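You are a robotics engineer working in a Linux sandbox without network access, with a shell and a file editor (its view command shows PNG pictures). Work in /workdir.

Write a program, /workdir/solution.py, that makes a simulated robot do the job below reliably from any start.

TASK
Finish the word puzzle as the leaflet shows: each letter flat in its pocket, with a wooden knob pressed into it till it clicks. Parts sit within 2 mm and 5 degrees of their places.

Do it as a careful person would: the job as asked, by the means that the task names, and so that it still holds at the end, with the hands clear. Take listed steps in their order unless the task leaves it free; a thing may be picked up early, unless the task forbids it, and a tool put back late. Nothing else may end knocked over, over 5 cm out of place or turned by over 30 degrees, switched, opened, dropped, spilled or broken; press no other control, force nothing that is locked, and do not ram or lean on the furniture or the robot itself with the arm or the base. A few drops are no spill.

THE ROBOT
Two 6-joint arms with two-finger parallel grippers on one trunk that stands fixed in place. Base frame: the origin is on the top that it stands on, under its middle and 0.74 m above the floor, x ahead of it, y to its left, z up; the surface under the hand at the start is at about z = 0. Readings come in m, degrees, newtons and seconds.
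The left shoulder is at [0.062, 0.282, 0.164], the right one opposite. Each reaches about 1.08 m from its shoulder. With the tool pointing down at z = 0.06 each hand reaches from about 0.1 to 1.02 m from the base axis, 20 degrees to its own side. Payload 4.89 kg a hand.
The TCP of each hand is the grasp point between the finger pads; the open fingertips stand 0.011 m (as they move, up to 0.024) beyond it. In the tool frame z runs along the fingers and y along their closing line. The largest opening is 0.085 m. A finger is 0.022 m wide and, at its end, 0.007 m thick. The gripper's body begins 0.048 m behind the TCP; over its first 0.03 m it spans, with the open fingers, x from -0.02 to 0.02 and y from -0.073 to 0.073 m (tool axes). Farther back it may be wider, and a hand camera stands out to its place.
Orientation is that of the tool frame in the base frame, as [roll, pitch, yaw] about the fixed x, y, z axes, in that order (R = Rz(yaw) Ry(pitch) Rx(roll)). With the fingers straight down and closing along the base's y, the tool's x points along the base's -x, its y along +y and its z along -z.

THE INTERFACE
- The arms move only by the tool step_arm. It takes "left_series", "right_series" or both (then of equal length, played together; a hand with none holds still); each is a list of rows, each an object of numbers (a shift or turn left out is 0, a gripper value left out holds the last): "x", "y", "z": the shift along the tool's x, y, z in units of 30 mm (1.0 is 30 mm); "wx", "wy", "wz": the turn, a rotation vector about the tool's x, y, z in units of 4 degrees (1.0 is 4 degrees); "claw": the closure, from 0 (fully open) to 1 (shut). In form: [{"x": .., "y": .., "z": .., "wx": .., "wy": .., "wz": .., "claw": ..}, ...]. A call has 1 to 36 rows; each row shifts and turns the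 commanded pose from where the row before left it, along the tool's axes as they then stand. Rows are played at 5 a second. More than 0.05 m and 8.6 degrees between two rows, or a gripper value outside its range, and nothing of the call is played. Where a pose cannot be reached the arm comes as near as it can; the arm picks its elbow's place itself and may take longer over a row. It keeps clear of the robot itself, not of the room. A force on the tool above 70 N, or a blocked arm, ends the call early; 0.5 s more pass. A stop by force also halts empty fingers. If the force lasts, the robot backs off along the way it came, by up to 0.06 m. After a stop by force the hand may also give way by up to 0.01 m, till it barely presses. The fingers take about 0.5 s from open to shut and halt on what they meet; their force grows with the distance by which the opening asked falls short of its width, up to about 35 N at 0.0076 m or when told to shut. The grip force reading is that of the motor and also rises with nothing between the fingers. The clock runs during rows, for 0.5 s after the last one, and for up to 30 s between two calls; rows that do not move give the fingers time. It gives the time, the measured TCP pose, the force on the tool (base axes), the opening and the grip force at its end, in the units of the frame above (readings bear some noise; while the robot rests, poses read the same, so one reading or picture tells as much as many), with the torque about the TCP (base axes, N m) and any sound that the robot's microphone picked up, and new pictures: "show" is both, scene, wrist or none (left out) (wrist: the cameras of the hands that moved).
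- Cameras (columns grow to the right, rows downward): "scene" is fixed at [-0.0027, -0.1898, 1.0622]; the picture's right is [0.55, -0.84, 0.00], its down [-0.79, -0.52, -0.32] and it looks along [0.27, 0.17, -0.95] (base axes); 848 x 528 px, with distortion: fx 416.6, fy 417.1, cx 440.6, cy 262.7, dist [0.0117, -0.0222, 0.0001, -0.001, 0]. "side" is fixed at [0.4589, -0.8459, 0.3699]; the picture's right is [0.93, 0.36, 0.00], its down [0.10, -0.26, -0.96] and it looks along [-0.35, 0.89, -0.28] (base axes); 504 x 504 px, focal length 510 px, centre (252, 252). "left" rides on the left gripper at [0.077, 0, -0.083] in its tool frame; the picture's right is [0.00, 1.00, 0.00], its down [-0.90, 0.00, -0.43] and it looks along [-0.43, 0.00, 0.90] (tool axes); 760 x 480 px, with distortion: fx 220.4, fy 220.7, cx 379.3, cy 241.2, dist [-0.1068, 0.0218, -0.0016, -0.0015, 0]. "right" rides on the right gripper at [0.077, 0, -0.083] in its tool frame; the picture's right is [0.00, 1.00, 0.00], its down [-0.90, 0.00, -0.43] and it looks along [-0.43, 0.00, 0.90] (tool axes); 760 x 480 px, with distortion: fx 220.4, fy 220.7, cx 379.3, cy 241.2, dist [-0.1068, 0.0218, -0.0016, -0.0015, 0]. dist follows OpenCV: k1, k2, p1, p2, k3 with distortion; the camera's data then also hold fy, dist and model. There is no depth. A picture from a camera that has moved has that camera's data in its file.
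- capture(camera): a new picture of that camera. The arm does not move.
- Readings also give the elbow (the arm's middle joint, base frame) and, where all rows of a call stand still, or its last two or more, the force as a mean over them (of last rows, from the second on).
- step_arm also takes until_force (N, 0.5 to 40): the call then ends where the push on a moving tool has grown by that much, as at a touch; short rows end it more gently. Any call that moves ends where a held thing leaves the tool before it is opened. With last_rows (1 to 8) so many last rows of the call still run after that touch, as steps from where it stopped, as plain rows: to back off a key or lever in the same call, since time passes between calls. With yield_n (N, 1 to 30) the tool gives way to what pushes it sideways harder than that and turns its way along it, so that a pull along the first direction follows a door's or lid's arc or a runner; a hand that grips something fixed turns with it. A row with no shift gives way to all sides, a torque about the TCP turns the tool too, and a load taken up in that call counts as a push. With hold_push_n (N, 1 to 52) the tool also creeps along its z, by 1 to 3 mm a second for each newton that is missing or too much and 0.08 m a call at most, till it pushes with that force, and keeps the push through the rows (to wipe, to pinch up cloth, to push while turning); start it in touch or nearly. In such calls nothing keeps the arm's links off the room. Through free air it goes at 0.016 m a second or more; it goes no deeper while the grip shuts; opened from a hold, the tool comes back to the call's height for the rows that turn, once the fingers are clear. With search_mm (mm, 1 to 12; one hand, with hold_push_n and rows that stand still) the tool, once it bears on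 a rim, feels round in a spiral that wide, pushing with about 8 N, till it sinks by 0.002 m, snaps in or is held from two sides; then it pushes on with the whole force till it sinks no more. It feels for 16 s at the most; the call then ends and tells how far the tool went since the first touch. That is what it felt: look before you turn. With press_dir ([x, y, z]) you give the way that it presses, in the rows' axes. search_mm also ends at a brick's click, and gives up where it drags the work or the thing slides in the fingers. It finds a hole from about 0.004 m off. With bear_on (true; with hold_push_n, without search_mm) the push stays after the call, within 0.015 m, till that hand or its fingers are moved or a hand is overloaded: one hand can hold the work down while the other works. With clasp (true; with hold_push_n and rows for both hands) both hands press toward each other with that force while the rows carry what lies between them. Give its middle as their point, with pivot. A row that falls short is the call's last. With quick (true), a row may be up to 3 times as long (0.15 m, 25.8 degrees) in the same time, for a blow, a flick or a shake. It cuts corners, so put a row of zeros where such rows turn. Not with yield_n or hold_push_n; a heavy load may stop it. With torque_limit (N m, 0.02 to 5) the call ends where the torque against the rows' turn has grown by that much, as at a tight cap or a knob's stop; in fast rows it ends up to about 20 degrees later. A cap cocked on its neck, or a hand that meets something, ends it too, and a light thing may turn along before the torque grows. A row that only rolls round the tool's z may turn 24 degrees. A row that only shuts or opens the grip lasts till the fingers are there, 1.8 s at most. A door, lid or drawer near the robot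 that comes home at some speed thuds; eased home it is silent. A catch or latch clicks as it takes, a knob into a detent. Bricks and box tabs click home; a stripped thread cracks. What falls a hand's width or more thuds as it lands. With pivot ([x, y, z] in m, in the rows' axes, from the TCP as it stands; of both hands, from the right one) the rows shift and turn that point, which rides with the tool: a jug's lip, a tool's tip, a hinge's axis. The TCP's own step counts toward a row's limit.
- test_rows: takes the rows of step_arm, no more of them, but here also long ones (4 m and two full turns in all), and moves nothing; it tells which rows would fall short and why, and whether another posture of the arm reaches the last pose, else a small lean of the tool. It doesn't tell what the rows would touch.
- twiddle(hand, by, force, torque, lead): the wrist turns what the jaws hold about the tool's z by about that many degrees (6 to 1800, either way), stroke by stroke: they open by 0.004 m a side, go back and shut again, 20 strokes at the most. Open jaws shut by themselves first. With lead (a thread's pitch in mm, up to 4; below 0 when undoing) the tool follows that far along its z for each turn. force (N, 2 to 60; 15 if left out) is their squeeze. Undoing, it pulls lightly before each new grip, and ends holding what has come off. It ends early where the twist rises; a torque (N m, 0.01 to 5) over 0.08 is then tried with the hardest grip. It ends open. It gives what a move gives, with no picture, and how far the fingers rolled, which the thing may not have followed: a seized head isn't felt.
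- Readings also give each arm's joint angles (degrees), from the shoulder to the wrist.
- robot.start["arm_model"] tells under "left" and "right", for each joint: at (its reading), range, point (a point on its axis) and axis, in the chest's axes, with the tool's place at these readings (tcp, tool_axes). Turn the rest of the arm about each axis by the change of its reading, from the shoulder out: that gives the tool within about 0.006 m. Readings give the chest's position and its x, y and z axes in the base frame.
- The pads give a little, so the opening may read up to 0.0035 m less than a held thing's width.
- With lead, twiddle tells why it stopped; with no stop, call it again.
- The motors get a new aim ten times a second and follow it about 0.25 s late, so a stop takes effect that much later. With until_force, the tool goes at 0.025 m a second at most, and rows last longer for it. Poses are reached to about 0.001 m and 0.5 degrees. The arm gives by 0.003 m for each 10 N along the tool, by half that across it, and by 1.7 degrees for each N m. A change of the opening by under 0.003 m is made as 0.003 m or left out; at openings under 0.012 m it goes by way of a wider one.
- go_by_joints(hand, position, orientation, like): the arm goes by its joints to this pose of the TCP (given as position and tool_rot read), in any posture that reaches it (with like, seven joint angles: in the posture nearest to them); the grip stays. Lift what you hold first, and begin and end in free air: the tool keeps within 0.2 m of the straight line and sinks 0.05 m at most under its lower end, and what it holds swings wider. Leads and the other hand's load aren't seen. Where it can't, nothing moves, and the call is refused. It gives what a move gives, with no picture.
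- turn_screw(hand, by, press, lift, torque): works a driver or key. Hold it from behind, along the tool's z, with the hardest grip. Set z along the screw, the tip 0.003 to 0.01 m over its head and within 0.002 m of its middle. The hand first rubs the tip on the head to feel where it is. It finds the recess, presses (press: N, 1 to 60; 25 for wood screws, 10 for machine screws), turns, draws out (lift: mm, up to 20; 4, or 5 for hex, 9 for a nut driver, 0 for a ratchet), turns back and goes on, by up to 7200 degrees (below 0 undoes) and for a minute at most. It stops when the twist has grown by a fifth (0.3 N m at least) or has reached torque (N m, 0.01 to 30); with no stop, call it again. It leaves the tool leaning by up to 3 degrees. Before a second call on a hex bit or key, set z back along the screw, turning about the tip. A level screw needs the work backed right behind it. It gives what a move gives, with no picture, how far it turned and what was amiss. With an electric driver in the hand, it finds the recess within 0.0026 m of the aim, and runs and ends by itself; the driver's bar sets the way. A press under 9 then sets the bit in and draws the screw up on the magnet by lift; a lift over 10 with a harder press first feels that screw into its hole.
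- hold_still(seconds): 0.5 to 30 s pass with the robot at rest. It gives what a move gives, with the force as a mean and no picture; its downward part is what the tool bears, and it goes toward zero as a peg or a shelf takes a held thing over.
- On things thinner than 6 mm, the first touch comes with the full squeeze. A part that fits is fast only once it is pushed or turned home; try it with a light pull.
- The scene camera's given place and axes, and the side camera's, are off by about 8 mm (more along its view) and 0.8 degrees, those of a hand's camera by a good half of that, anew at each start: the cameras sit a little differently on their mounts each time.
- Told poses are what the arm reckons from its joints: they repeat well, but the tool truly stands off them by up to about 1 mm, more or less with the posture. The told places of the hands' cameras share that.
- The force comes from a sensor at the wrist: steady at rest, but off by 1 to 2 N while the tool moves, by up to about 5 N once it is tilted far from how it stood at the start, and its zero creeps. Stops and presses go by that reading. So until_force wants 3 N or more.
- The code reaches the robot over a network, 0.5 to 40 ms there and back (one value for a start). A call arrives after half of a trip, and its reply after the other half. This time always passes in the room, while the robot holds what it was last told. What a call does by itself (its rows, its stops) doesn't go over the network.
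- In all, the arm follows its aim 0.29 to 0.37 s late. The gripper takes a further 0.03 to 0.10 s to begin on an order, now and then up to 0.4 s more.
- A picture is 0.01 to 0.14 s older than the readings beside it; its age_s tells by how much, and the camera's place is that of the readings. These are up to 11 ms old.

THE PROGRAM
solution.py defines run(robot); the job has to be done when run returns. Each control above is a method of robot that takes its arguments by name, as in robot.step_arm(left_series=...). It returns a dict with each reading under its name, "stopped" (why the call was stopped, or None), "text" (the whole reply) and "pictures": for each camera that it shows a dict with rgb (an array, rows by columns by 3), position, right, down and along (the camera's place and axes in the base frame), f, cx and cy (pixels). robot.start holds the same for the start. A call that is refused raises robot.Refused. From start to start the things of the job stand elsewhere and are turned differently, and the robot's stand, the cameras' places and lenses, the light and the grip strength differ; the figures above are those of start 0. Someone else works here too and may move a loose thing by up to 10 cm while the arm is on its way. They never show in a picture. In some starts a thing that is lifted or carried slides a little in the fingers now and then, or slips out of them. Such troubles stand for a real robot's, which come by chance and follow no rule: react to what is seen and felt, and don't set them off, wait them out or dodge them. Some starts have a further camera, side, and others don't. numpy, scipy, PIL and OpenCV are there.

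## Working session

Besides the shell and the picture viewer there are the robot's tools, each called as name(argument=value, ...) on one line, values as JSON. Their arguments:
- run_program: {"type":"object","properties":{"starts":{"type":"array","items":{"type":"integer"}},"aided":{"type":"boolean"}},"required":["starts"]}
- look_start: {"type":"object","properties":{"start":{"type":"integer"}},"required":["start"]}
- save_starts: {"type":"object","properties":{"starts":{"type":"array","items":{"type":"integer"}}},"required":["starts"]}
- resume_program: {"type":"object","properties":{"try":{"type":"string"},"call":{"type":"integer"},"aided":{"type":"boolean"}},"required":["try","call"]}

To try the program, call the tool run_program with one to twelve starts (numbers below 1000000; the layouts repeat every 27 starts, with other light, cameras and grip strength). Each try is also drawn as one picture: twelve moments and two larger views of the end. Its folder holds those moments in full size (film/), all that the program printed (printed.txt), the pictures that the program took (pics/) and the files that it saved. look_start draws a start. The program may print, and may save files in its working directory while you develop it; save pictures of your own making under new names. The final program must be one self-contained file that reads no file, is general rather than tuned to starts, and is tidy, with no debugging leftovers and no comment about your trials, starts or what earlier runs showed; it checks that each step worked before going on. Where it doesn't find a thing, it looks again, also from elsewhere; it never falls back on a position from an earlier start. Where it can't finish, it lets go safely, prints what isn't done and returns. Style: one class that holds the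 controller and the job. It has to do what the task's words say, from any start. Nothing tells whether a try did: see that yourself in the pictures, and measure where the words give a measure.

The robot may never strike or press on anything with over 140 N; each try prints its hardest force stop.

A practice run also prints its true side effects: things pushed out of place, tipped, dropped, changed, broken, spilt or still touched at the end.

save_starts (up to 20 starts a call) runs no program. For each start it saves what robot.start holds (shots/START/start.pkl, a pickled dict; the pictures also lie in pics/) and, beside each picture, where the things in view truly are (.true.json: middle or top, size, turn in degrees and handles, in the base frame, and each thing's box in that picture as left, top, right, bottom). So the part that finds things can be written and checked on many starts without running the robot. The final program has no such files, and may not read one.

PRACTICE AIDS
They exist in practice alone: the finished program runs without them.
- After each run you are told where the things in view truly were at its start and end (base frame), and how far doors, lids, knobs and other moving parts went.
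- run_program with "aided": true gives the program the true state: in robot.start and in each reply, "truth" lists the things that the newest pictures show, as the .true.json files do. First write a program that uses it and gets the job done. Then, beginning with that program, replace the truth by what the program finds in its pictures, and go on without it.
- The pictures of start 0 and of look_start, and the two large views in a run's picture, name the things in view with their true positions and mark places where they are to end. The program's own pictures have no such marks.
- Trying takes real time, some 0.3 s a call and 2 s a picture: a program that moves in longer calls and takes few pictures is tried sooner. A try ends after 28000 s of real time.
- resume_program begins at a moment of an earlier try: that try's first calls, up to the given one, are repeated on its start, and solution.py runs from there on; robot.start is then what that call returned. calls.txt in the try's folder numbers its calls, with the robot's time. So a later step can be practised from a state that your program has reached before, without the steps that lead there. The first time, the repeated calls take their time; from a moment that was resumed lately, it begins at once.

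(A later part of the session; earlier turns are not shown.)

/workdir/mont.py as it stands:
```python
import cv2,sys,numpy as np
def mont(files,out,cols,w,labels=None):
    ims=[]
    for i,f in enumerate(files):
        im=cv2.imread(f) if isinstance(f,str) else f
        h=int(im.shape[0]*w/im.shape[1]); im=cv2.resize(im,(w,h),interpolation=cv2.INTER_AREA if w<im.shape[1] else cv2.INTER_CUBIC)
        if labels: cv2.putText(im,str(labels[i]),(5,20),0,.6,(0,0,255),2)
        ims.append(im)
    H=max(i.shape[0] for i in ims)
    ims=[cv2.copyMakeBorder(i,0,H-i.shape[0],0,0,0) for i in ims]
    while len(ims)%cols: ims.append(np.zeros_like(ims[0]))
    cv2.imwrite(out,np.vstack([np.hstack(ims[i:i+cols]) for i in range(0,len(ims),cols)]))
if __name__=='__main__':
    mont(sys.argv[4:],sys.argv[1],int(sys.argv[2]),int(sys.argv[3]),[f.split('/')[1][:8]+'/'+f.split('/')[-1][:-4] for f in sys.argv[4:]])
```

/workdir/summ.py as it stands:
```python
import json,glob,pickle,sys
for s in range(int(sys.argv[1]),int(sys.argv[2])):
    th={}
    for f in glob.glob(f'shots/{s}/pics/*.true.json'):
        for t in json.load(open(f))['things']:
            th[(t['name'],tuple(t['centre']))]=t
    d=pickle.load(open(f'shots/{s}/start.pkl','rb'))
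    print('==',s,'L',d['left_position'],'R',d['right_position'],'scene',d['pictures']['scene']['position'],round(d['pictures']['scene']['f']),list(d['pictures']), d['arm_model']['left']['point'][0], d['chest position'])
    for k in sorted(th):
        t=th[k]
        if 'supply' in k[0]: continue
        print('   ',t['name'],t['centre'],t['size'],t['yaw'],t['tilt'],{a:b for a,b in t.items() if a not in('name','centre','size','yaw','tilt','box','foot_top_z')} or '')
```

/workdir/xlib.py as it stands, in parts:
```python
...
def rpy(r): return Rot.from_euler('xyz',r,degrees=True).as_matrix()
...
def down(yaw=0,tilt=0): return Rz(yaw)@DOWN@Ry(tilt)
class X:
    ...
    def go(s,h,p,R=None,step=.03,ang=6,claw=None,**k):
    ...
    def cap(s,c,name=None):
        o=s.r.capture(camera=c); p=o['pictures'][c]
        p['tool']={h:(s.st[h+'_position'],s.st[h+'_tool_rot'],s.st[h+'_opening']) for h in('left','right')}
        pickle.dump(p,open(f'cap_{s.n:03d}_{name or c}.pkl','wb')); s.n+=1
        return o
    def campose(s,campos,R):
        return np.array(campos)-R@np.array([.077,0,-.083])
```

View /workdir/v/a.png

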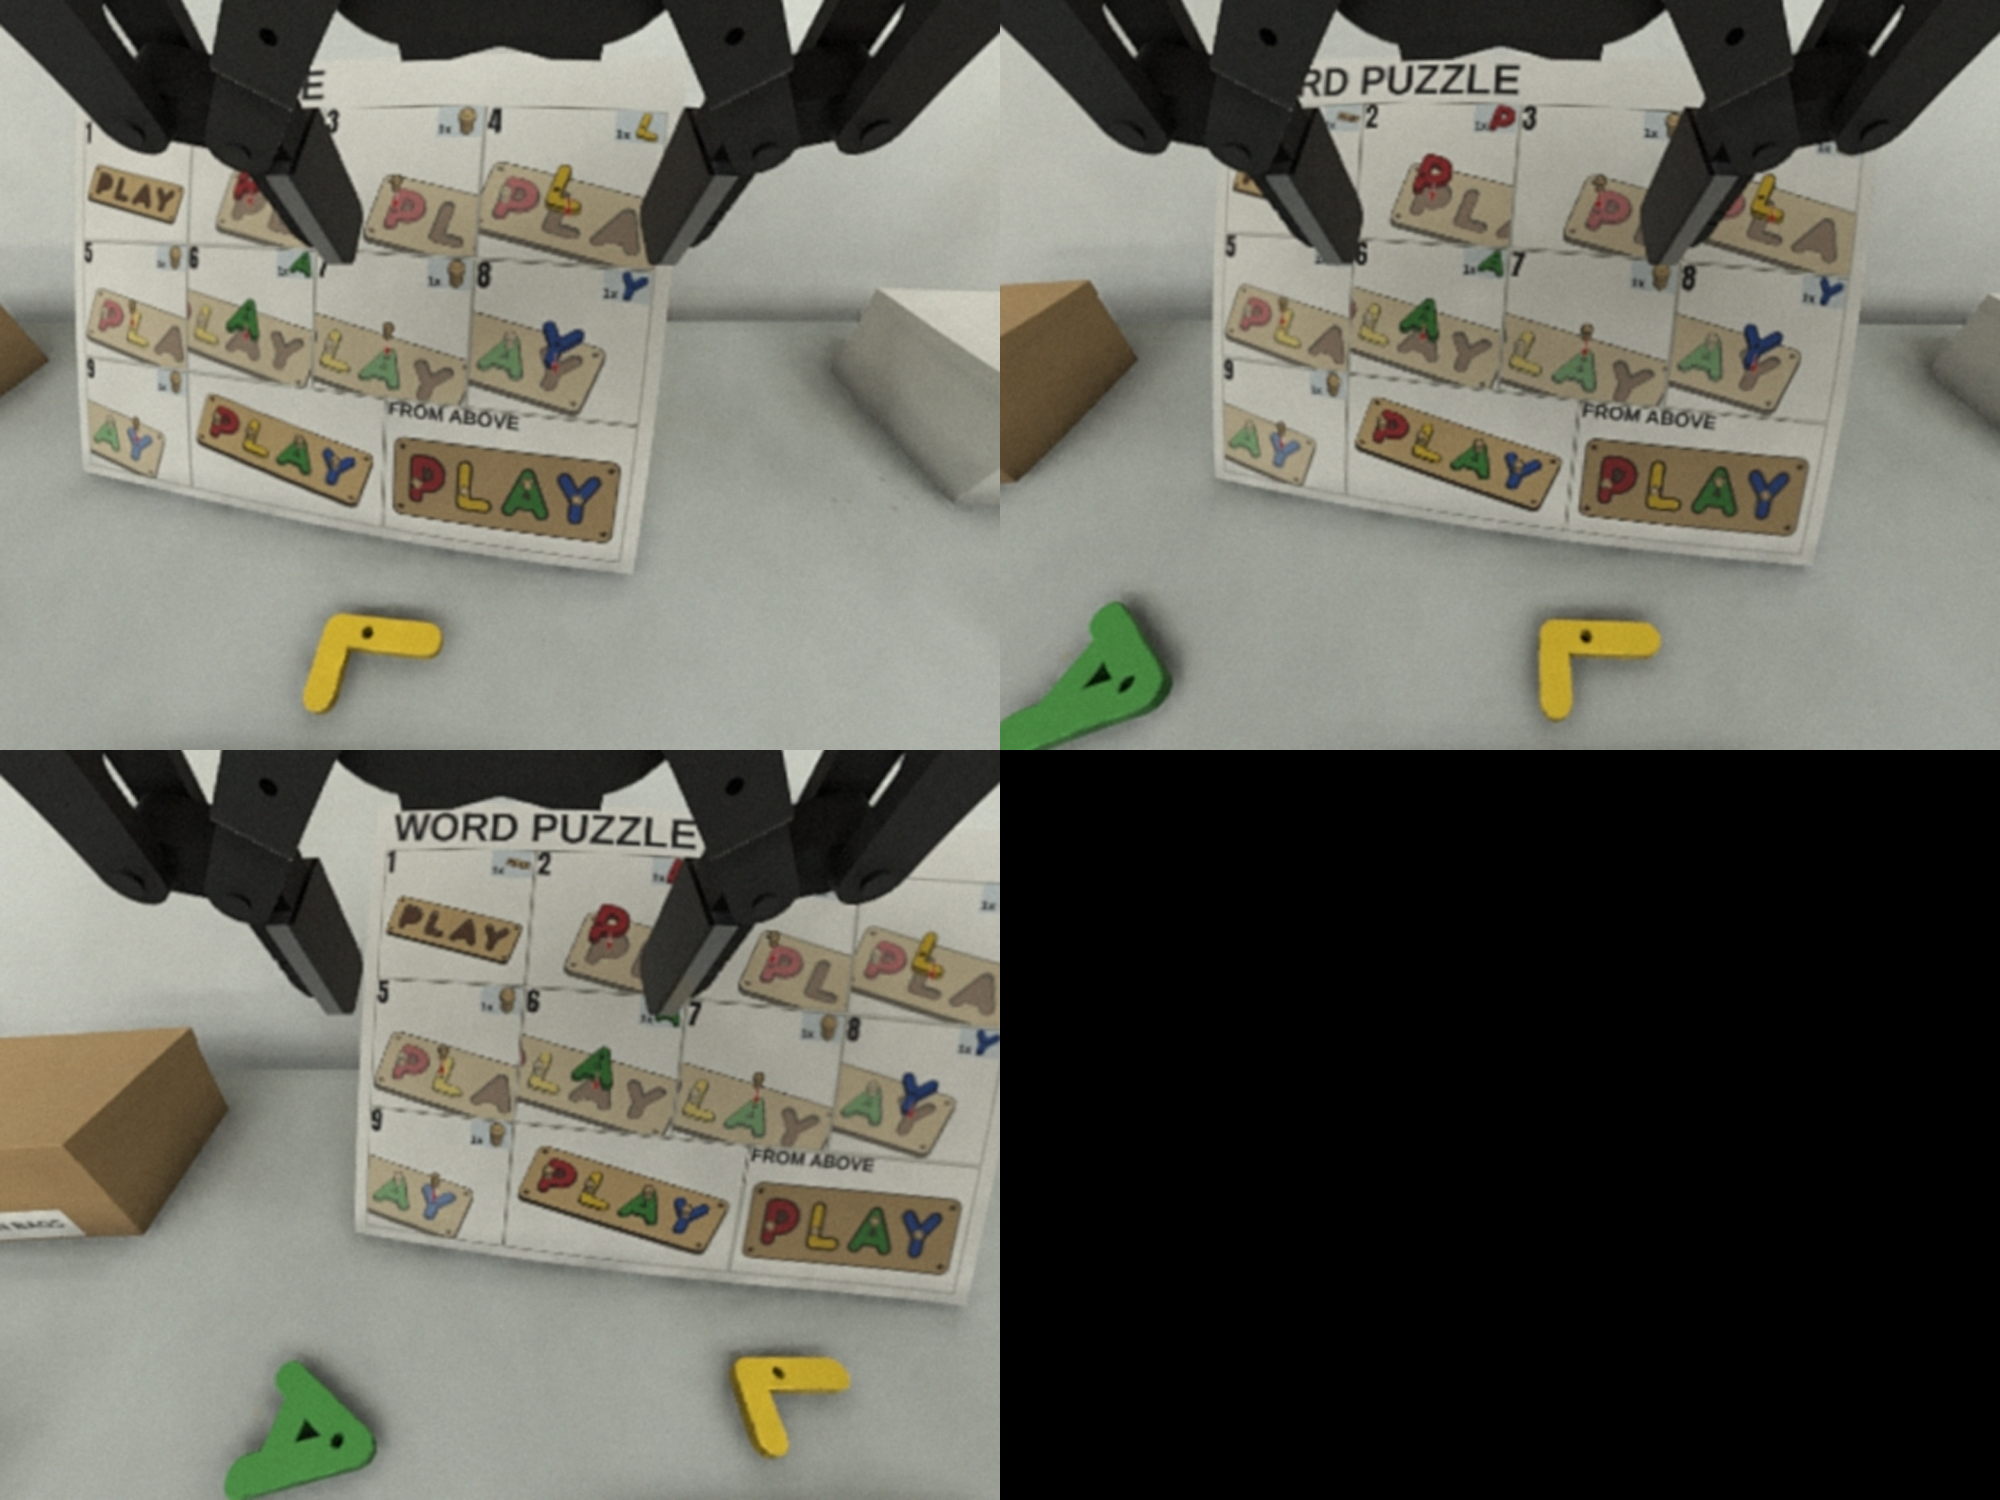

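View /workdir/v/b.png

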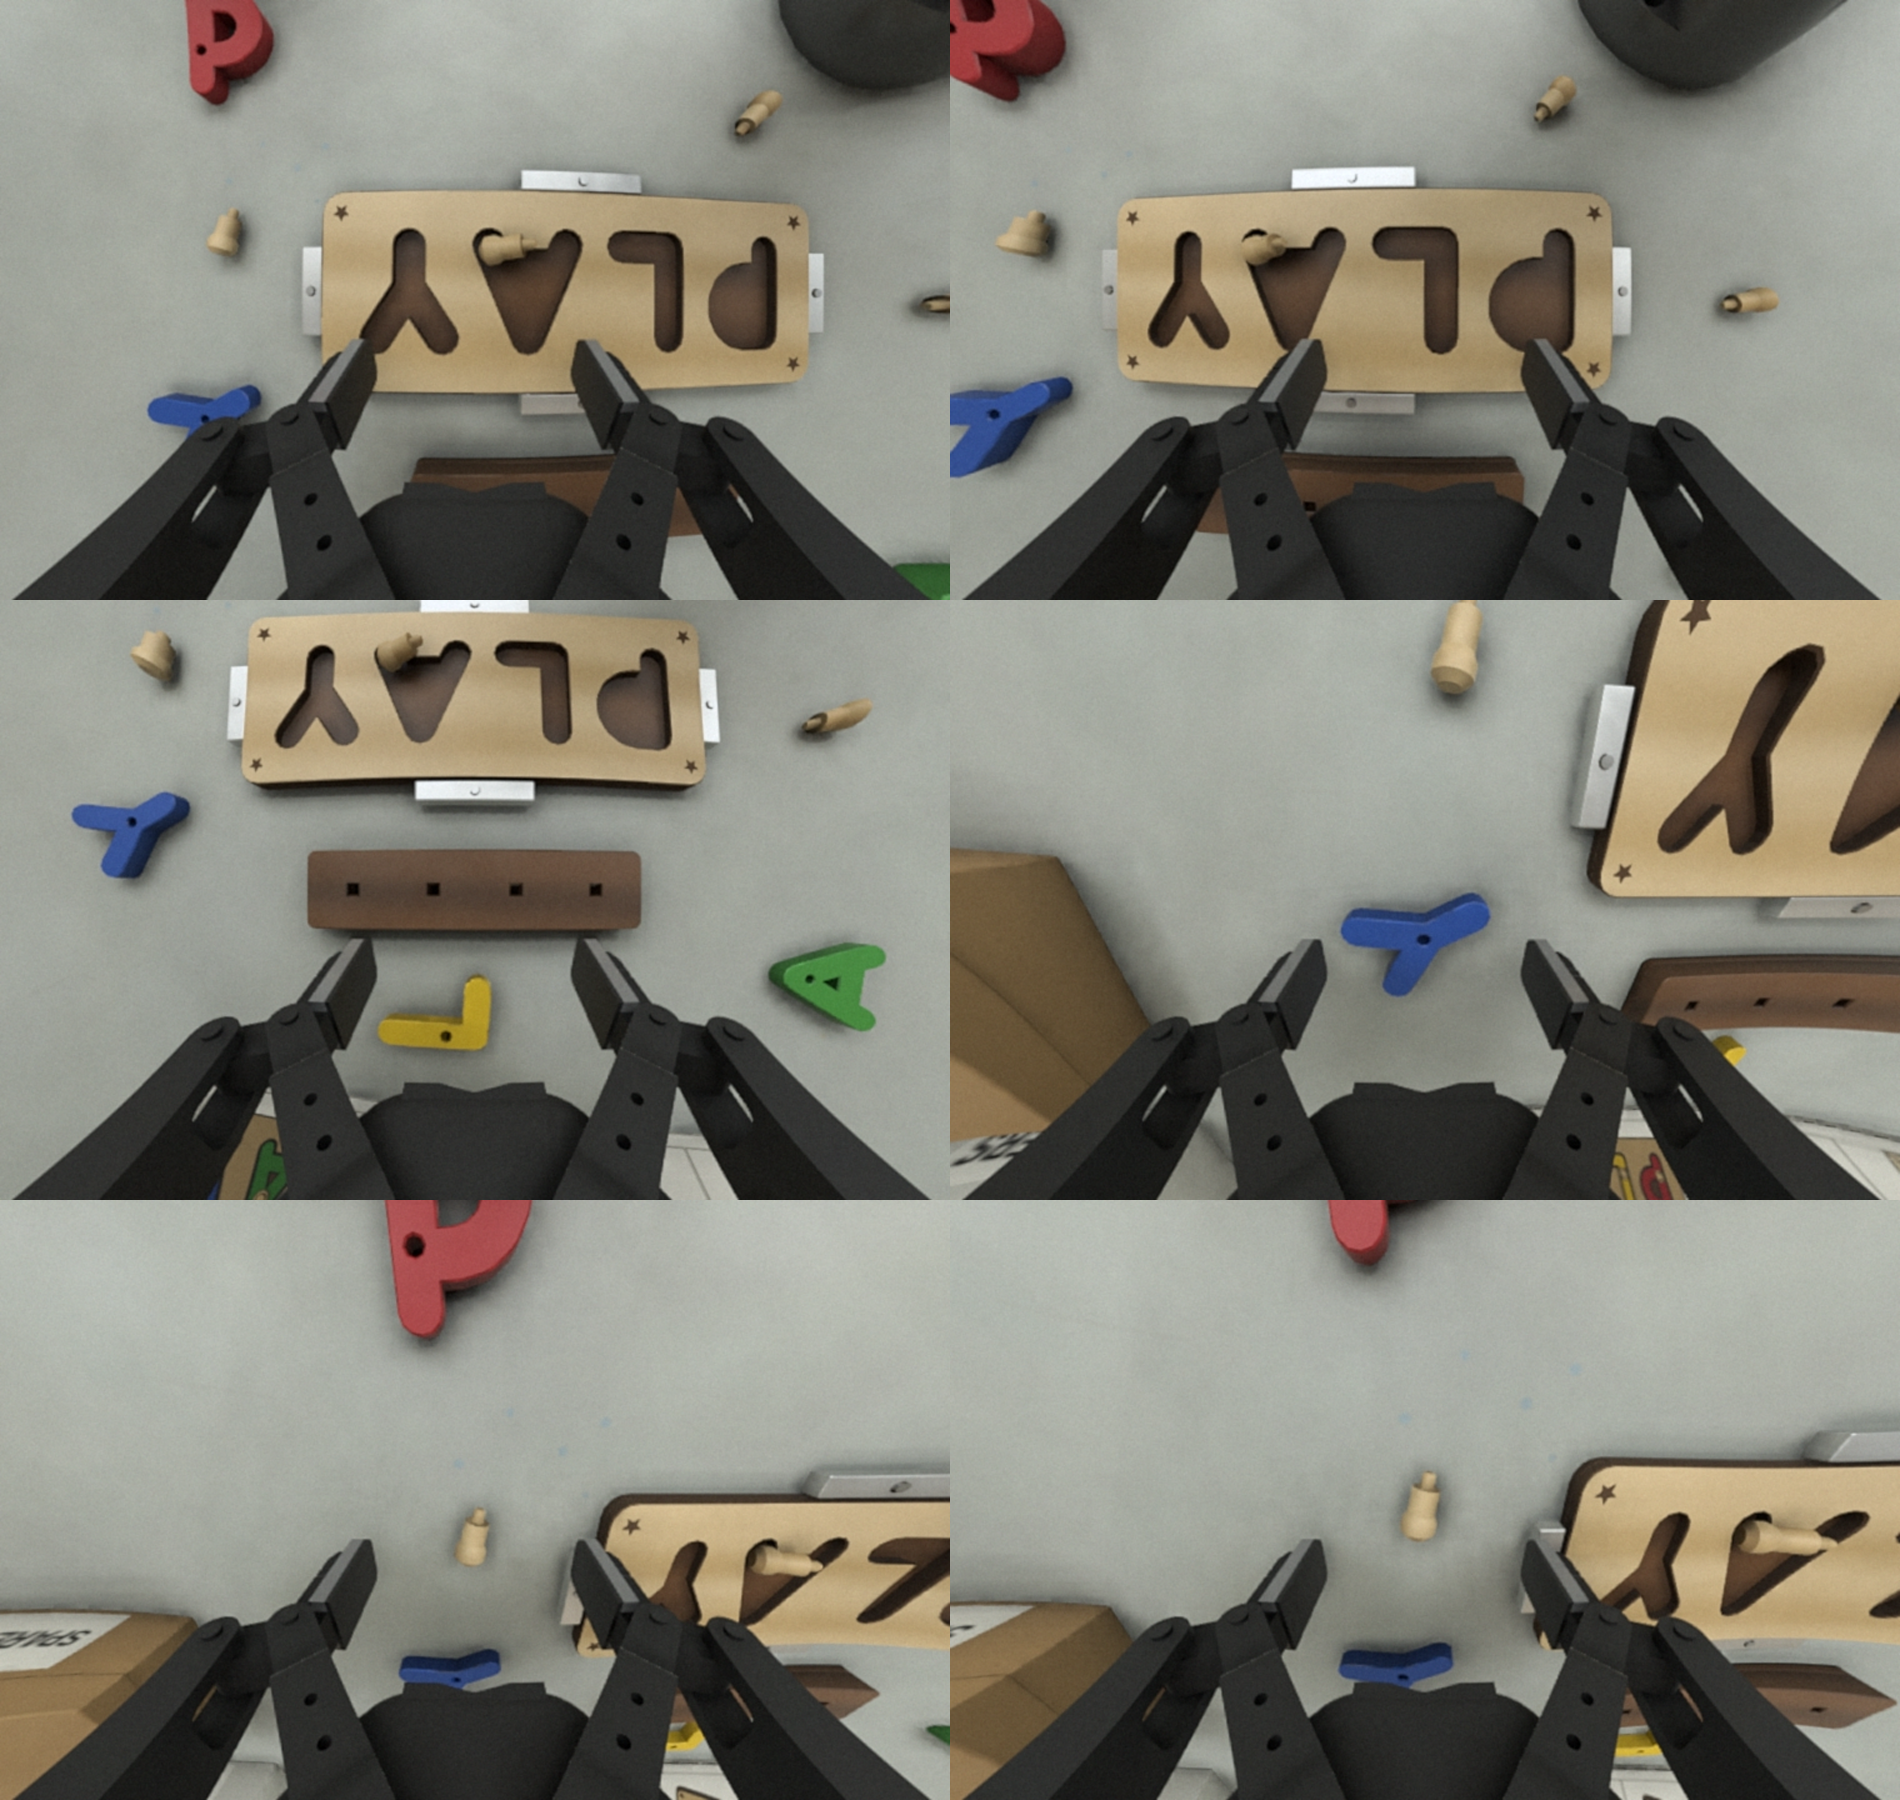

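```bash
cd /workdir
cat > kin.py <<'E'
import numpy as np
SIDE={'left':-1.,'right':1.}
def fk(hand,q):
    q1,q2,q4,q5,q6,q7=np.radians(q)
    u=np.array([np.cos(q1),np.sin(q1),0]);v=np.array([-u[1],u[0],0]);z=np.array([0,0,1.])
    S=np.array([.06,-.42,.164])
    E=S+.425*(np.sin(q2)*u+np.cos(q2)*z)+.007*v
    W1=E+.392*(np.sin(q2+q4)*u+np.cos(q2+q4)*z)
    ph=q2+q4-q5
    a=np.cos(ph)*u-np.sin(ph)*z;b=-np.sin(ph)*u-np.cos(ph)*z
    tz=b*np.sin(q6)+v*np.cos(q6)
    p=W1+.127*v+.1*a+.242*tz
    tx=-a*np.cos(q7)-np.cross(tz,a)*np.sin(q7)
    m=np.array([1,SIDE[hand],1]);p,tx,tz=p*m,tx*m,tz*m
    return p,np.c_[tx,np.cross(tz,tx),tz]
def ik(hand,p,R,flip=1):
    m=np.array([1,SIDE[hand],1]);p,tx,tz=p*m,R[:,0]*m,R[:,2]*m
    W=p-.242*tz-np.array([.06,-.42,.164]);r=np.hypot(*W[:2])
    if r<.135: return None
    q1=np.arctan2(W[1],W[0])-np.arcsin(.134/r)
    u=np.array([np.cos(q1),np.sin(q1),0]);v=np.array([-u[1],u[0],0]);z=np.array([0,0,1.])
    q6=flip*np.arccos(tz@v);b=(tz-v*np.cos(q6))/np.sin(q6)
    ph=np.arctan2(-b@u,-b[2]);a=np.cos(ph)*u-np.sin(ph)*z
    q7=np.arctan2(-tx@np.cross(tz,a),-tx@a)
    W=W-.1*a;x,y=W@u,W[2]
    c=(x*x+y*y-.425**2-.392**2)/(2*.425*.392)
    if abs(c)>1: return None
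    q4=np.arccos(c);q2=np.arctan2(x,y)-np.arctan2(.392*np.sin(q4),.425+.392*c)
    q=np.degrees([q1,q2,q4,q2+q4-ph,q6,q7]);q[3]=(q[3]+76)%360-76
    return q
if __name__=='__main__':
    import pickle
    from xlib import rpy
    for s in range(0,40,6):
        d=pickle.load(open(f'shots/{s}/start.pkl','rb'))
        for h in SIDE:
            q=np.delete(d['arm_model'][h]['at'],2);p,R=fk(h,q)
            print(s,h,np.round((p-d[h+'_position'])*1e3,1),np.abs(R-rpy(d[h+'_tool_rot'])).max().round(4),np.round(ik(h,p,R)-q,3))
    for s in range(0,40,3):
        d=pickle.load(open(f'shots/{s}/start.pkl','rb'))
        for h in SIDE:
            P=d['pictures'][h];R=rpy(d[h+'_tool_rot'])
            print(s,h,np.round(R.T@(P['position']-d[h+'_position']),4),np.round(R.T@P['along'],3),P['f'],P['cx'],P['cy'],P['dist'],P['rgb'].shape)
E
python3 kin.py
cat > body.py <<'E'
def run(robot):
    x=X(robot)
    h='right'
    x.go(h,[.36,.05,.30])
    def view(c,yaw,tilt):
        R=down(yaw,tilt); x.go(h,x.campose(c,R),R); x.go(h,x.campose(c,R),R); x.cap(h)
    for yaw,tilt,c in [(0,25,[.28,.15,.17]),(0,25,[.28,.11,.14]),(0,25,[.28,.17,.14]),(0,25,[.28,.24,.14]),(0,25,[.28,.29,.14]),(0,0,[.24,.2,.18]),(0,0,[.24,.13,.14]),
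        (60,0,[.25,.16,.19]),(90,0,[.27,.12,.17]),(90,25,[.27,.2,.2]),(135,0,[.3,.16,.19]),(180,0,[.31,.18,.18]),(180,0,[.33,.18,.25]),(90,0,[.27,.18,.25]),(0,0,[.24,.18,.25]),(-70,0,[.26,.22,.18]),
        (0,25,[.35,-.01,.135]),(0,0,[.30,-.01,.125]),(90,25,[.342,0,.135]),(90,0,[.342,-.05,.125]),
        (90,25,[.23,0.01,.125]),(90,0,[.23,-.03,.12]),(45,25,[.24,0.01,.125]),(0,25,[.24,0.01,.125]),
        (90,0,[.2,-.03,.2]),(120,0,[.135,-.03,.13]),(150,10,[.135,-.01,.135]),(90,10,[.135,-.03,.135]),(90,10,[.25,.0,.22]),
        (0,25,[.395,.21,.15]),(0,10,[.43,.186,.135]),(0,0,[.41,.17,.135]),(0,25,[.3,.186,.2])]:
        view(c,yaw,tilt)
    x.go(h,[.35,-.1,.25],down())
    h='left'
    for yaw,tilt,c in [(0,0,[.41,.444,.135]),(0,20,[.445,.444,.135]),(60,10,[.445,.43,.135]),(-60,10,[.445,.46,.135])]:
        view(c,yaw,tilt)
E
cat xlib.py body.py > solution.py
```

```text
0 left [0.  0.2 0.2] 0.0003 [0. 0. 0. 0. 0. 0.]
0 right [-0.1  0.3  0. ] 0.001 [0. 0. 0. 0. 0. 0.]
6 left [ 0.   0.  -0.1] 0.0007 [ 0. -0.  0.  0.  0.  0.]
6 right [ 0.   0.1 -0.1] 0.0006 [-0. -0.  0. -0.  0. -0.]
12 left [-0.  0.  0.] 0.0003 [0. 0. 0. 0. 0. 0.]
12 right [-0.1 -0.  -0.1] 0.0003 [-0.  0.  0. -0.  0. -0.]
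18 left [-0.1 -0.   0.1] 0.0007 [ 0.  0. -0.  0.  0.  0.]
18 right [-0. -0.  0.] 0.0009 [0. 0. 0. 0. 0. 0.]
24 left [-0.1 -0.2 -0.1] 0.0008 [-0.  0. -0.  0.  0. -0.]
24 right [-0.   0.1 -0.1] 0.0005 [-0.  0.  0.  0.  0. -0.]
30 left [-0.   0.1  0.1] 0.0008 [ 0. -0.  0. -0.  0.  0.]
30 right [-0.2 -0.   0. ] 0.0006 [ 0. -0.  0.  0.  0.  0.]
36 left [ 0.3 -0.1  0.2] 0.0003 [-0. -0.  0.  0.  0. -0.]
36 right [ 0.1  0.2 -0.1] 0.0009 [0. 0. 0. 0. 0. 0.]
0 left [ 0.0764  0.0004 -0.0838] [-0.431  0.     0.902] 220.4 379.3 241.2 [-0.1068  0.0218 -0.0016 -0.0015  0.    ] (480, 760, 3)
0 right [ 0.0765 -0.0006 -0.0828] [-0.432 -0.     0.902] 220.4 379.3 241.2 [-0.1068  0.0218 -0.0016 -0.0015  0.    ] (480, 760, 3)
3 left [ 0.0773  0.0003 -0.0832] [-0.432  0.     0.902] 220.4 379.3 241.2 [-0.1068  0.0218 -0.0016 -0.0015  0.    ] (480, 760, 3)
3 right [ 0.0761  0.0005 -0.083 ] [-0.432  0.001  0.902] 220.4 379.3 241.2 [-0.1068  0.0218 -0.0016 -0.0015  0.    ] (480, 760, 3)
6 left [ 0.077   0.0006 -0.0836] [-0.43   0.     0.903] 220.4 379.3 241.2 [-0.1068  0.0218 -0.0016 -0.0015  0.    ] (480, 760, 3)
6 right [ 0.0758  0.0005 -0.0826] [-0.43   0.001  0.903] 220.4 379.3 241.2 [-0.1068  0.0218 -0.0016 -0.0015  0.    ] (480, 760, 3)
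9 left [ 0.0767  0.0005 -0.0836] [-0.43  -0.001  0.903] 220.4 379.3 241.2 [-0.1068  0.0218 -0.0016 -0.0015  0.    ] (480, 760, 3)
9 right [ 0.0763 -0.0005 -0.083 ] [-0.43  -0.001  0.903] 220.4 379.3 241.2 [-0.1068  0.0218 -0.0016 -0.0015  0.    ] (480, 760, 3)
12 left [ 0.0768 -0.0004 -0.0837] [-0.43  -0.001  0.903] 220.4 379.3 241.2 [-0.1068  0.0218 -0.0016 -0.0015  0.    ] (480, 760, 3)
12 right [ 0.078  -0.001  -0.0826] [-0.43  -0.     0.903] 220.4 379.3 241.2 [-0.1068  0.0218 -0.0016 -0.0015  0.    ] (480, 760, 3)
15 left [ 0.077  -0.0005 -0.0838] [-0.429  0.001  0.903] 220.4 379.3 241.2 [-0.1068  0.0218 -0.0016 -0.0015  0.    ] (480, 760, 3)
15 right [ 0.0781  0.0002 -0.0824] [-0.431  0.001  0.902] 220.4 379.3 241.2 [-0.1068  0.0218 -0.0016 -0.0015  0.    ] (480, 760, 3)
18 left [ 0.0771 -0.0005 -0.0835] [-0.431 -0.     0.902] 220.4 379.3 241.2 [-0.1068  0.0218 -0.0016 -0.0015  0.    ] (480, 760, 3)
18 right [ 0.078   0.0001 -0.0829] [-0.431 -0.     0.902] 220.4 379.3 241.2 [-0.1068  0.0218 -0.0016 -0.0015  0.    ] (480, 760, 3)
21 left [ 0.0773 -0.     -0.0835] [-0.428 -0.001  0.904] 220.4 379.3 241.2 [-0.1068  0.0218 -0.0016 -0.0015  0.    ] (480, 760, 3)
21 right [ 0.0768  0.0006 -0.0831] [-0.428 -0.001  0.904] 220.4 379.3 241.2 [-0.1068  0.0218 -0.0016 -0.0015  0.    ] (480, 760, 3)
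24 left [ 0.0769  0.0002 -0.0835] [-0.431  0.001  0.902] 220.4 379.3 241.2 [-0.1068  0.0218 -0.0016 -0.0015  0.    ] (480, 760, 3)
24 right [ 0.0758  0.0002 -0.0829] [-0.432  0.001  0.902] 220.4 379.3 241.2 [-0.1068  0.0218 -0.0016 -0.0015  0.    ] (480, 760, 3)
27 left [ 0.0771  0.0003 -0.0835] [-0.431  0.001  0.902] 220.4 379.3 241.2 [-0.1068  0.0218 -0.0016 -0.0015  0.    ] (480, 760, 3)
27 right [ 0.0762  0.0005 -0.0829] [-0.43  -0.     0.903] 220.4 379.3 241.2 [-0.1068  0.0218 -0.0016 -0.0015  0.    ] (480, 760, 3)
30 left [ 0.0772  0.0001 -0.0836] [-0.429 -0.     0.903] 220.4 379.3 241.2 [-0.1068  0.0218 -0.0016 -0.0015  0.    ] (480, 760, 3)
30 right [ 0.0769  0.0006 -0.0829] [-0.43   0.     0.903] 220.4 379.3 241.2 [-0.1068  0.0218 -0.0016 -0.0015  0.    ] (480, 760, 3)
33 left [ 0.0771  0.0005 -0.0836] [-0.43   0.001  0.903] 220.4 379.3 241.2 [-0.1068  0.0218 -0.0016 -0.0015  0.    ] (480, 760, 3)
33 right [ 0.0759  0.     -0.0828] [-0.429  0.001  0.903] 220.4 379.3 241.2 [-0.1068  0.0218 -0.0016 -0.0015  0.    ] (480, 760, 3)
36 left [ 0.0765  0.0002 -0.0836] [-0.43  -0.002  0.903] 220.4 379.3 241.2 [-0.1068  0.0218 -0.0016 -0.0015  0.    ] (480, 760, 3)
36 right [ 0.0762  0.0004 -0.0828] [-0.43  -0.001  0.903] 220.4 379.3 241.2 [-0.1068  0.0218 -0.0016 -0.0015  0.    ] (480, 760, 3)
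39 left [ 0.0764 -0.0002 -0.0838] [-0.429 -0.001  0.903] 220.4 379.3 241.2 [-0.1068  0.0218 -0.0016 -0.0015  0.    ] (480, 760, 3)
39 right [ 0.0765 -0.001  -0.0828] [-0.429 -0.001  0.903] 220.4 379.3 241.2 [-0.1068  0.0218 -0.0016 -0.0015  0.    ] (480, 760, 3)
```

run_program(starts=[1])

```text
start 1: the program ran to its end; ended at 116 s after 113 calls; force stops 1, the hardest at 82 N; side effects: none; picture: runs/005_start1/film.png
truly, at the start (base frame, m): red letter middle [0.113, -0.002, 0.006], turned 92.0 degrees; yellow letter middle [0.456, 0.186, 0.006], turned 177.0 degrees; green letter middle [0.445, 0.444, 0.006], turned 171.0 degrees; blue letter middle [0.342, -0.01, 0.006], turned -152.0 degrees; wooden knob middle [0.23, 0.002, 0.006], turned -126.0 degrees; wooden knob middle [0.154, 0.325, 0.006], turned -108.0 degrees; wooden knob middle [0.243, 0.166, 0.016], turned -32.0 degrees; wooden knob middle [0.271, 0.448, 0.006], turned -148.0 degrees; leaflet middle [0.629, 0.234, 0.133], turned -98.0 degrees; knob block middle [0.385, 0.21, 0.009], turned -90.0 degrees; white supply box middle [0.35, 0.71, 0.028], turned -87.0 degrees; puzzle board middle [0.265, 0.21, 0.006], turned -90.0 degrees; brown supply box middle [0.62, 0.73, 0.05], turned -85.0 degrees; brown supply box middle [0.36, -0.29, 0.028], turned -94.0 degrees
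truly, at the end (base frame, m): red letter middle [0.113, -0.002, 0.006], turned 92.0 degrees; yellow letter middle [0.456, 0.186, 0.006], turned 177.0 degrees; green letter middle [0.445, 0.444, 0.006], turned 171.0 degrees; blue letter middle [0.342, -0.01, 0.006], turned -152.0 degrees; wooden knob middle [0.23, 0.002, 0.006], turned -126.0 degrees; wooden knob middle [0.154, 0.325, 0.006], turned -108.0 degrees; wooden knob middle [0.28, 0.182, 0.011], turned -167.0 degrees; wooden knob middle [0.271, 0.448, 0.006], turned -148.0 degrees; knob block middle [0.385, 0.21, 0.009], turned -90.0 degrees; leaflet middle [0.629, 0.234, 0.133], turned -98.0 degrees; puzzle board middle [0.265, 0.21, 0.006], turned -88.0 degrees; brown supply box middle [0.36, -0.29, 0.028], turned -94.0 degrees; white supply box middle [0.35, 0.71, 0.028], turned -87.0 degrees; brown supply box middle [0.62, 0.73, 0.05], turned -85.0 degrees; white supply box middle [0.61, -0.32, 0.05], turned -92.0 degrees
1, -0.1, -0.1] q [56.1, 14.2, 0.0, 106.3, 112.0, 95.5, -33.4] t 84.8
right -> [0.25   0.0614 0.1249] err mm [ 0.3  0.1 -0.3] deg 0.1 F [-0.3, 0.0, -0.2] q [56.1, 14.2, 0.0, 106.3, 112.1, 95.6, -33.3] t 85.7
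right -> [0.4297 0.21   0.0422] err mm [-1.4  1.8  0.9] deg 0.32 F [0.7, -0.5, 0.1] q [43.5, 48.8, 0.0, 63.6, 93.6, 73.1, 40.4] t 89.6
right -> [0.4297 0.21   0.0422] err mm [ 0.3 -0.1  0.7] deg 0.17 F [0.6, -0.4, 0.2] q [43.3, 48.6, 0.0, 64.1, 94.0, 73.0, 40.6] t 90.5
right -> [0.4914 0.186  0.0399] err mm [-0.2 -0.4 -0.2] deg 0.32 F [0.0, 0.0, 0.1] q [41.9, 45.6, 0.0, 70.2, 108.6, 83.2, 41.5] t 91.8
right -> [0.4914 0.186  0.0399] err mm [-0.2 -0.4 -0.1] deg 0.48 F [0.0, -0.1, -0.1] q [42.0, 45.8, 0.0, 69.6, 107.8, 83.6, 41.2] t 92.7
right -> [0.487 0.17  0.052] err mm [0.2 0.7 0.3] deg 0.33 F [0.2, 0.1, 0.0] q [43.4, 40.3, 0.0, 79.3, 119.8, 89.7, 43.6] t 93.8
right -> [0.487 0.17  0.052] err mm [-0.2 -0.5 -0.8] deg 0.51 F [-0.3, 0.2, 0.0] q [43.7, 40.4, 0.0, 79.3, 119.7, 90.5, 43.8] t 94.7
right -> [0.3347 0.186  0.0922] err mm [0.2 0.2 1. ] deg 0.3 F [0.9, -0.5, 0.1] q [47.2, 36.0, 0.0, 79.0, 97.6, 71.7, 44.5] t 96.6
right -> [0.3347 0.186  0.0922] err mm [0.4 0.3 0.1] deg 0.41 F [0.8, 0.0, 0.1] q [47.3, 36.3, 0.0, 78.5, 97.0, 71.8, 44.6] t 97.5
right -> [ 0.35 -0.1   0.25] err mm [-0.2 -0.2 -0.7] deg 0.22 F [0.1, 0.4, 0.0] q [29.7, -9.7, 0.0, 113.3, 103.8, 90.0, 29.8] t 100.6
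left -> [0.487 0.444 0.052] err mm [ 0.4 -0.2 -0.2] deg 0.0 F [-0.1, 0.0, 0.9] q [-21.4, 6.2, 0.0, 132.1, 138.2, 90.0, -21.4] t 103.5
left -> [0.487 0.444 0.052] err mm [-0.5  0.3 -0.1] deg 0.0 F [-0.4, 0.2, 0.4] q [-21.6, 6.0, 0.0, 132.3, 138.4, 90.0, -21.6] t 104.4
left -> [0.489  0.444  0.0307] err mm [0.9 0.2 0.3] deg 0.32 F [-0.5, 0.1, 0.6] q [-17.8, 17.1, 0.0, 118.3, 116.4, 96.2, -16.7] t 105.9
left -> [0.489  0.444  0.0307] err mm [-0.8 -0.4  0.2] deg 0.3 F [-0.5, 0.2, 0.9] q [-17.9, 17.0, 0.0, 118.4, 116.2, 95.9, -17.0] t 106.7
left -> [0.4757 0.4832 0.0399] err mm [-0.3  0.  -0.7] deg 0.3 F [-0.8, -0.1, 0.5] q [-30.5, 8.8, 0.0, 129.3, 129.5, 84.8, 29.2] t 109.7
left -> [0.4757 0.4832 0.0399] err mm [ 0.7 -0.3  0.4] deg 0.23 F [-0.6, 0.2, 0.3] q [-30.1, 9.0, 0.0, 128.7, 128.9, 85.2, 29.6] t 110.5
left -> [0.4757 0.4068 0.0399] err mm [-0.7  0.9  0. ] deg 0.32 F [-0.4, -0.1, 0.2] q [-11.3, 9.0, 0.0, 130.9, 136.6, 99.7, -71.1] t 115.5
left -> [0.4757 0.4068 0.0399] err mm [-0.  -0.3 -0.3] deg 0.35 F [-0.2, 0.1, 0.2] q [-11.3, 8.9, 0.0, 131.2, 137.1, 99.4, -71.1] t 116.3
```

```bash
cd /workdir; grep -n -B2 -A3 STOP runs/005_start1/printed.txt | cut -c1-260; grep -c . runs/005_start1/printed.txt; ls runs/005_start1/*.pkl | wc -l; awk '{print}' runs/005_start1/printed.txt | sed -n 2,16p | cut -c1-100
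python3 -c "
import pickle,glob
from mont import mont
fs=sorted(glob.glob('runs/005_start1/cap*.pkl'))
mont([pickle.load(open(f,'rb'))['rgb'][:,:,::-1].copy() for f in fs],'v/a.png',6,330,list(range(len(fs))))"
```

```text
47-right -> [0.2645 0.0345 0.0172] err mm [-1.4  2.4  6.1] deg 1.75 F [-13.2, 0.1, 38.2] q [49.0, 27.0, 0.0, 104.2, 106.5, 87.0, 2.5] t 67.7
48-right -> [0.2747 0.01   0.0172] err mm [-3.8  3.1  4.9] deg 3.17 F [-31.4, 12.1, 46.9] q [39.6, 20.4, 0.0, 116.9, 119.7, 74.4, 35.0] t 70.0
49:STOP stopped in row 1 (right hand): the force on the tool passed its limit at 82 N (the readings are from after the stop); the commanded pose is now the measured one
50-right -> [0.2747 0.01   0.0172] err mm [-2.2  2.5  4.4] deg 3.04 F [1.4, -0.3, 0.1] q [38.8, 20.7, 0.0, 116.6, 118.7, 73.2, 34.1] t 71.0
51-right -> [0.2   0.047 0.117] err mm [-0.7  3.2 -0.6] deg 1.46 F [0.5, 0.0, -0.3] q [58.1, 7.6, 0.0, 117.5, 124.2, 90.9, -31.3] t 74.9
52-right -> [0.2   0.047 0.117] err mm [-0.8 -0.4 -0.1] deg 0.36 F [0.1, 0.3, 0.0] q [57.4, 6.5, 0.0, 119.1, 125.9, 90.0, -32.6] t 75.8
77
37
right -> [0.3147 0.15   0.0622] err mm [-0.5  0.6  0.5] deg 0.34 F [0.6, -0.1, 0.0] q [46.5, 33.1, 0
right -> [0.3147 0.15   0.0622] err mm [-0.4 -1.2  0.2] deg 0.28 F [1.3, 0.1, 0.4] q [46.4, 32.8, 0.
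right -> [0.3147 0.11   0.0322] err mm [0.6 0.5 0.1] deg 0.28 F [1.1, 0.1, 0.3] q [43.9, 31.5, 0.0, 
right -> [0.3147 0.11   0.0322] err mm [ 0.5 -0.5  0.2] deg 0.22 F [1.3, 0.0, 0.3] q [43.9, 31.6, 0.
right -> [0.3147 0.17   0.0322] err mm [-0.4  0.3 -0.6] deg 0.32 F [1.0, -0.5, -0.1] q [47.7, 37.4, 
right -> [0.3147 0.17   0.0322] err mm [ 0.5 -0.2  0.7] deg 0.53 F [0.8, -0.2, 0.0] q [47.6, 37.0, 0
right -> [0.3147 0.24   0.0322] err mm [-0.5  0.2 -0.1] deg 0.28 F [0.6, -0.4, 0.4] q [51.3, 44.7, 0
right -> [0.3147 0.24   0.0322] err mm [-0.6  0.2  0.1] deg 0.34 F [0.7, -0.3, 0.4] q [51.4, 44.4, 0
right -> [0.3147 0.29   0.0322] err mm [ 0.4 -0.1 -0.2] deg 0.24 F [1.0, -0.3, 0.0] q [53.6, 50.4, 0
right -> [0.3147 0.29   0.0322] err mm [ 0.4 -0.1 -0.2] deg 0.5 F [1.0, -0.3, 0.1] q [53.5, 50.6, 0.
right -> [0.317 0.2   0.097] err mm [-0.5 -0.4 -0.3] deg 0.6 F [0.2, 0.2, 0.0] q [55.9, 30.2, 0.0, 8
right -> [0.317 0.2   0.097] err mm [-0.3  0.  -0.3] deg 0.45 F [0.3, 0.2, 0.0] q [56.1, 30.6, 0.0, 
right -> [0.317 0.13  0.057] err mm [-0.1  0.2  0.4] deg 0.36 F [0.2, 0.2, 0.0] q [52.2, 26.0, 0.0, 
right -> [0.317 0.13  0.057] err mm [0.1 0.3 0.3] deg 0.45 F [0.4, 0.2, 0.3] q [52.1, 26.3, 0.0, 102
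right -> [0.2885 0.2267 0.107 ] err mm [ 0.5 -0.4 -0.4] deg 0.32 F [0.1, -0.2, -0.2] q [59.3, 31.7, 
```

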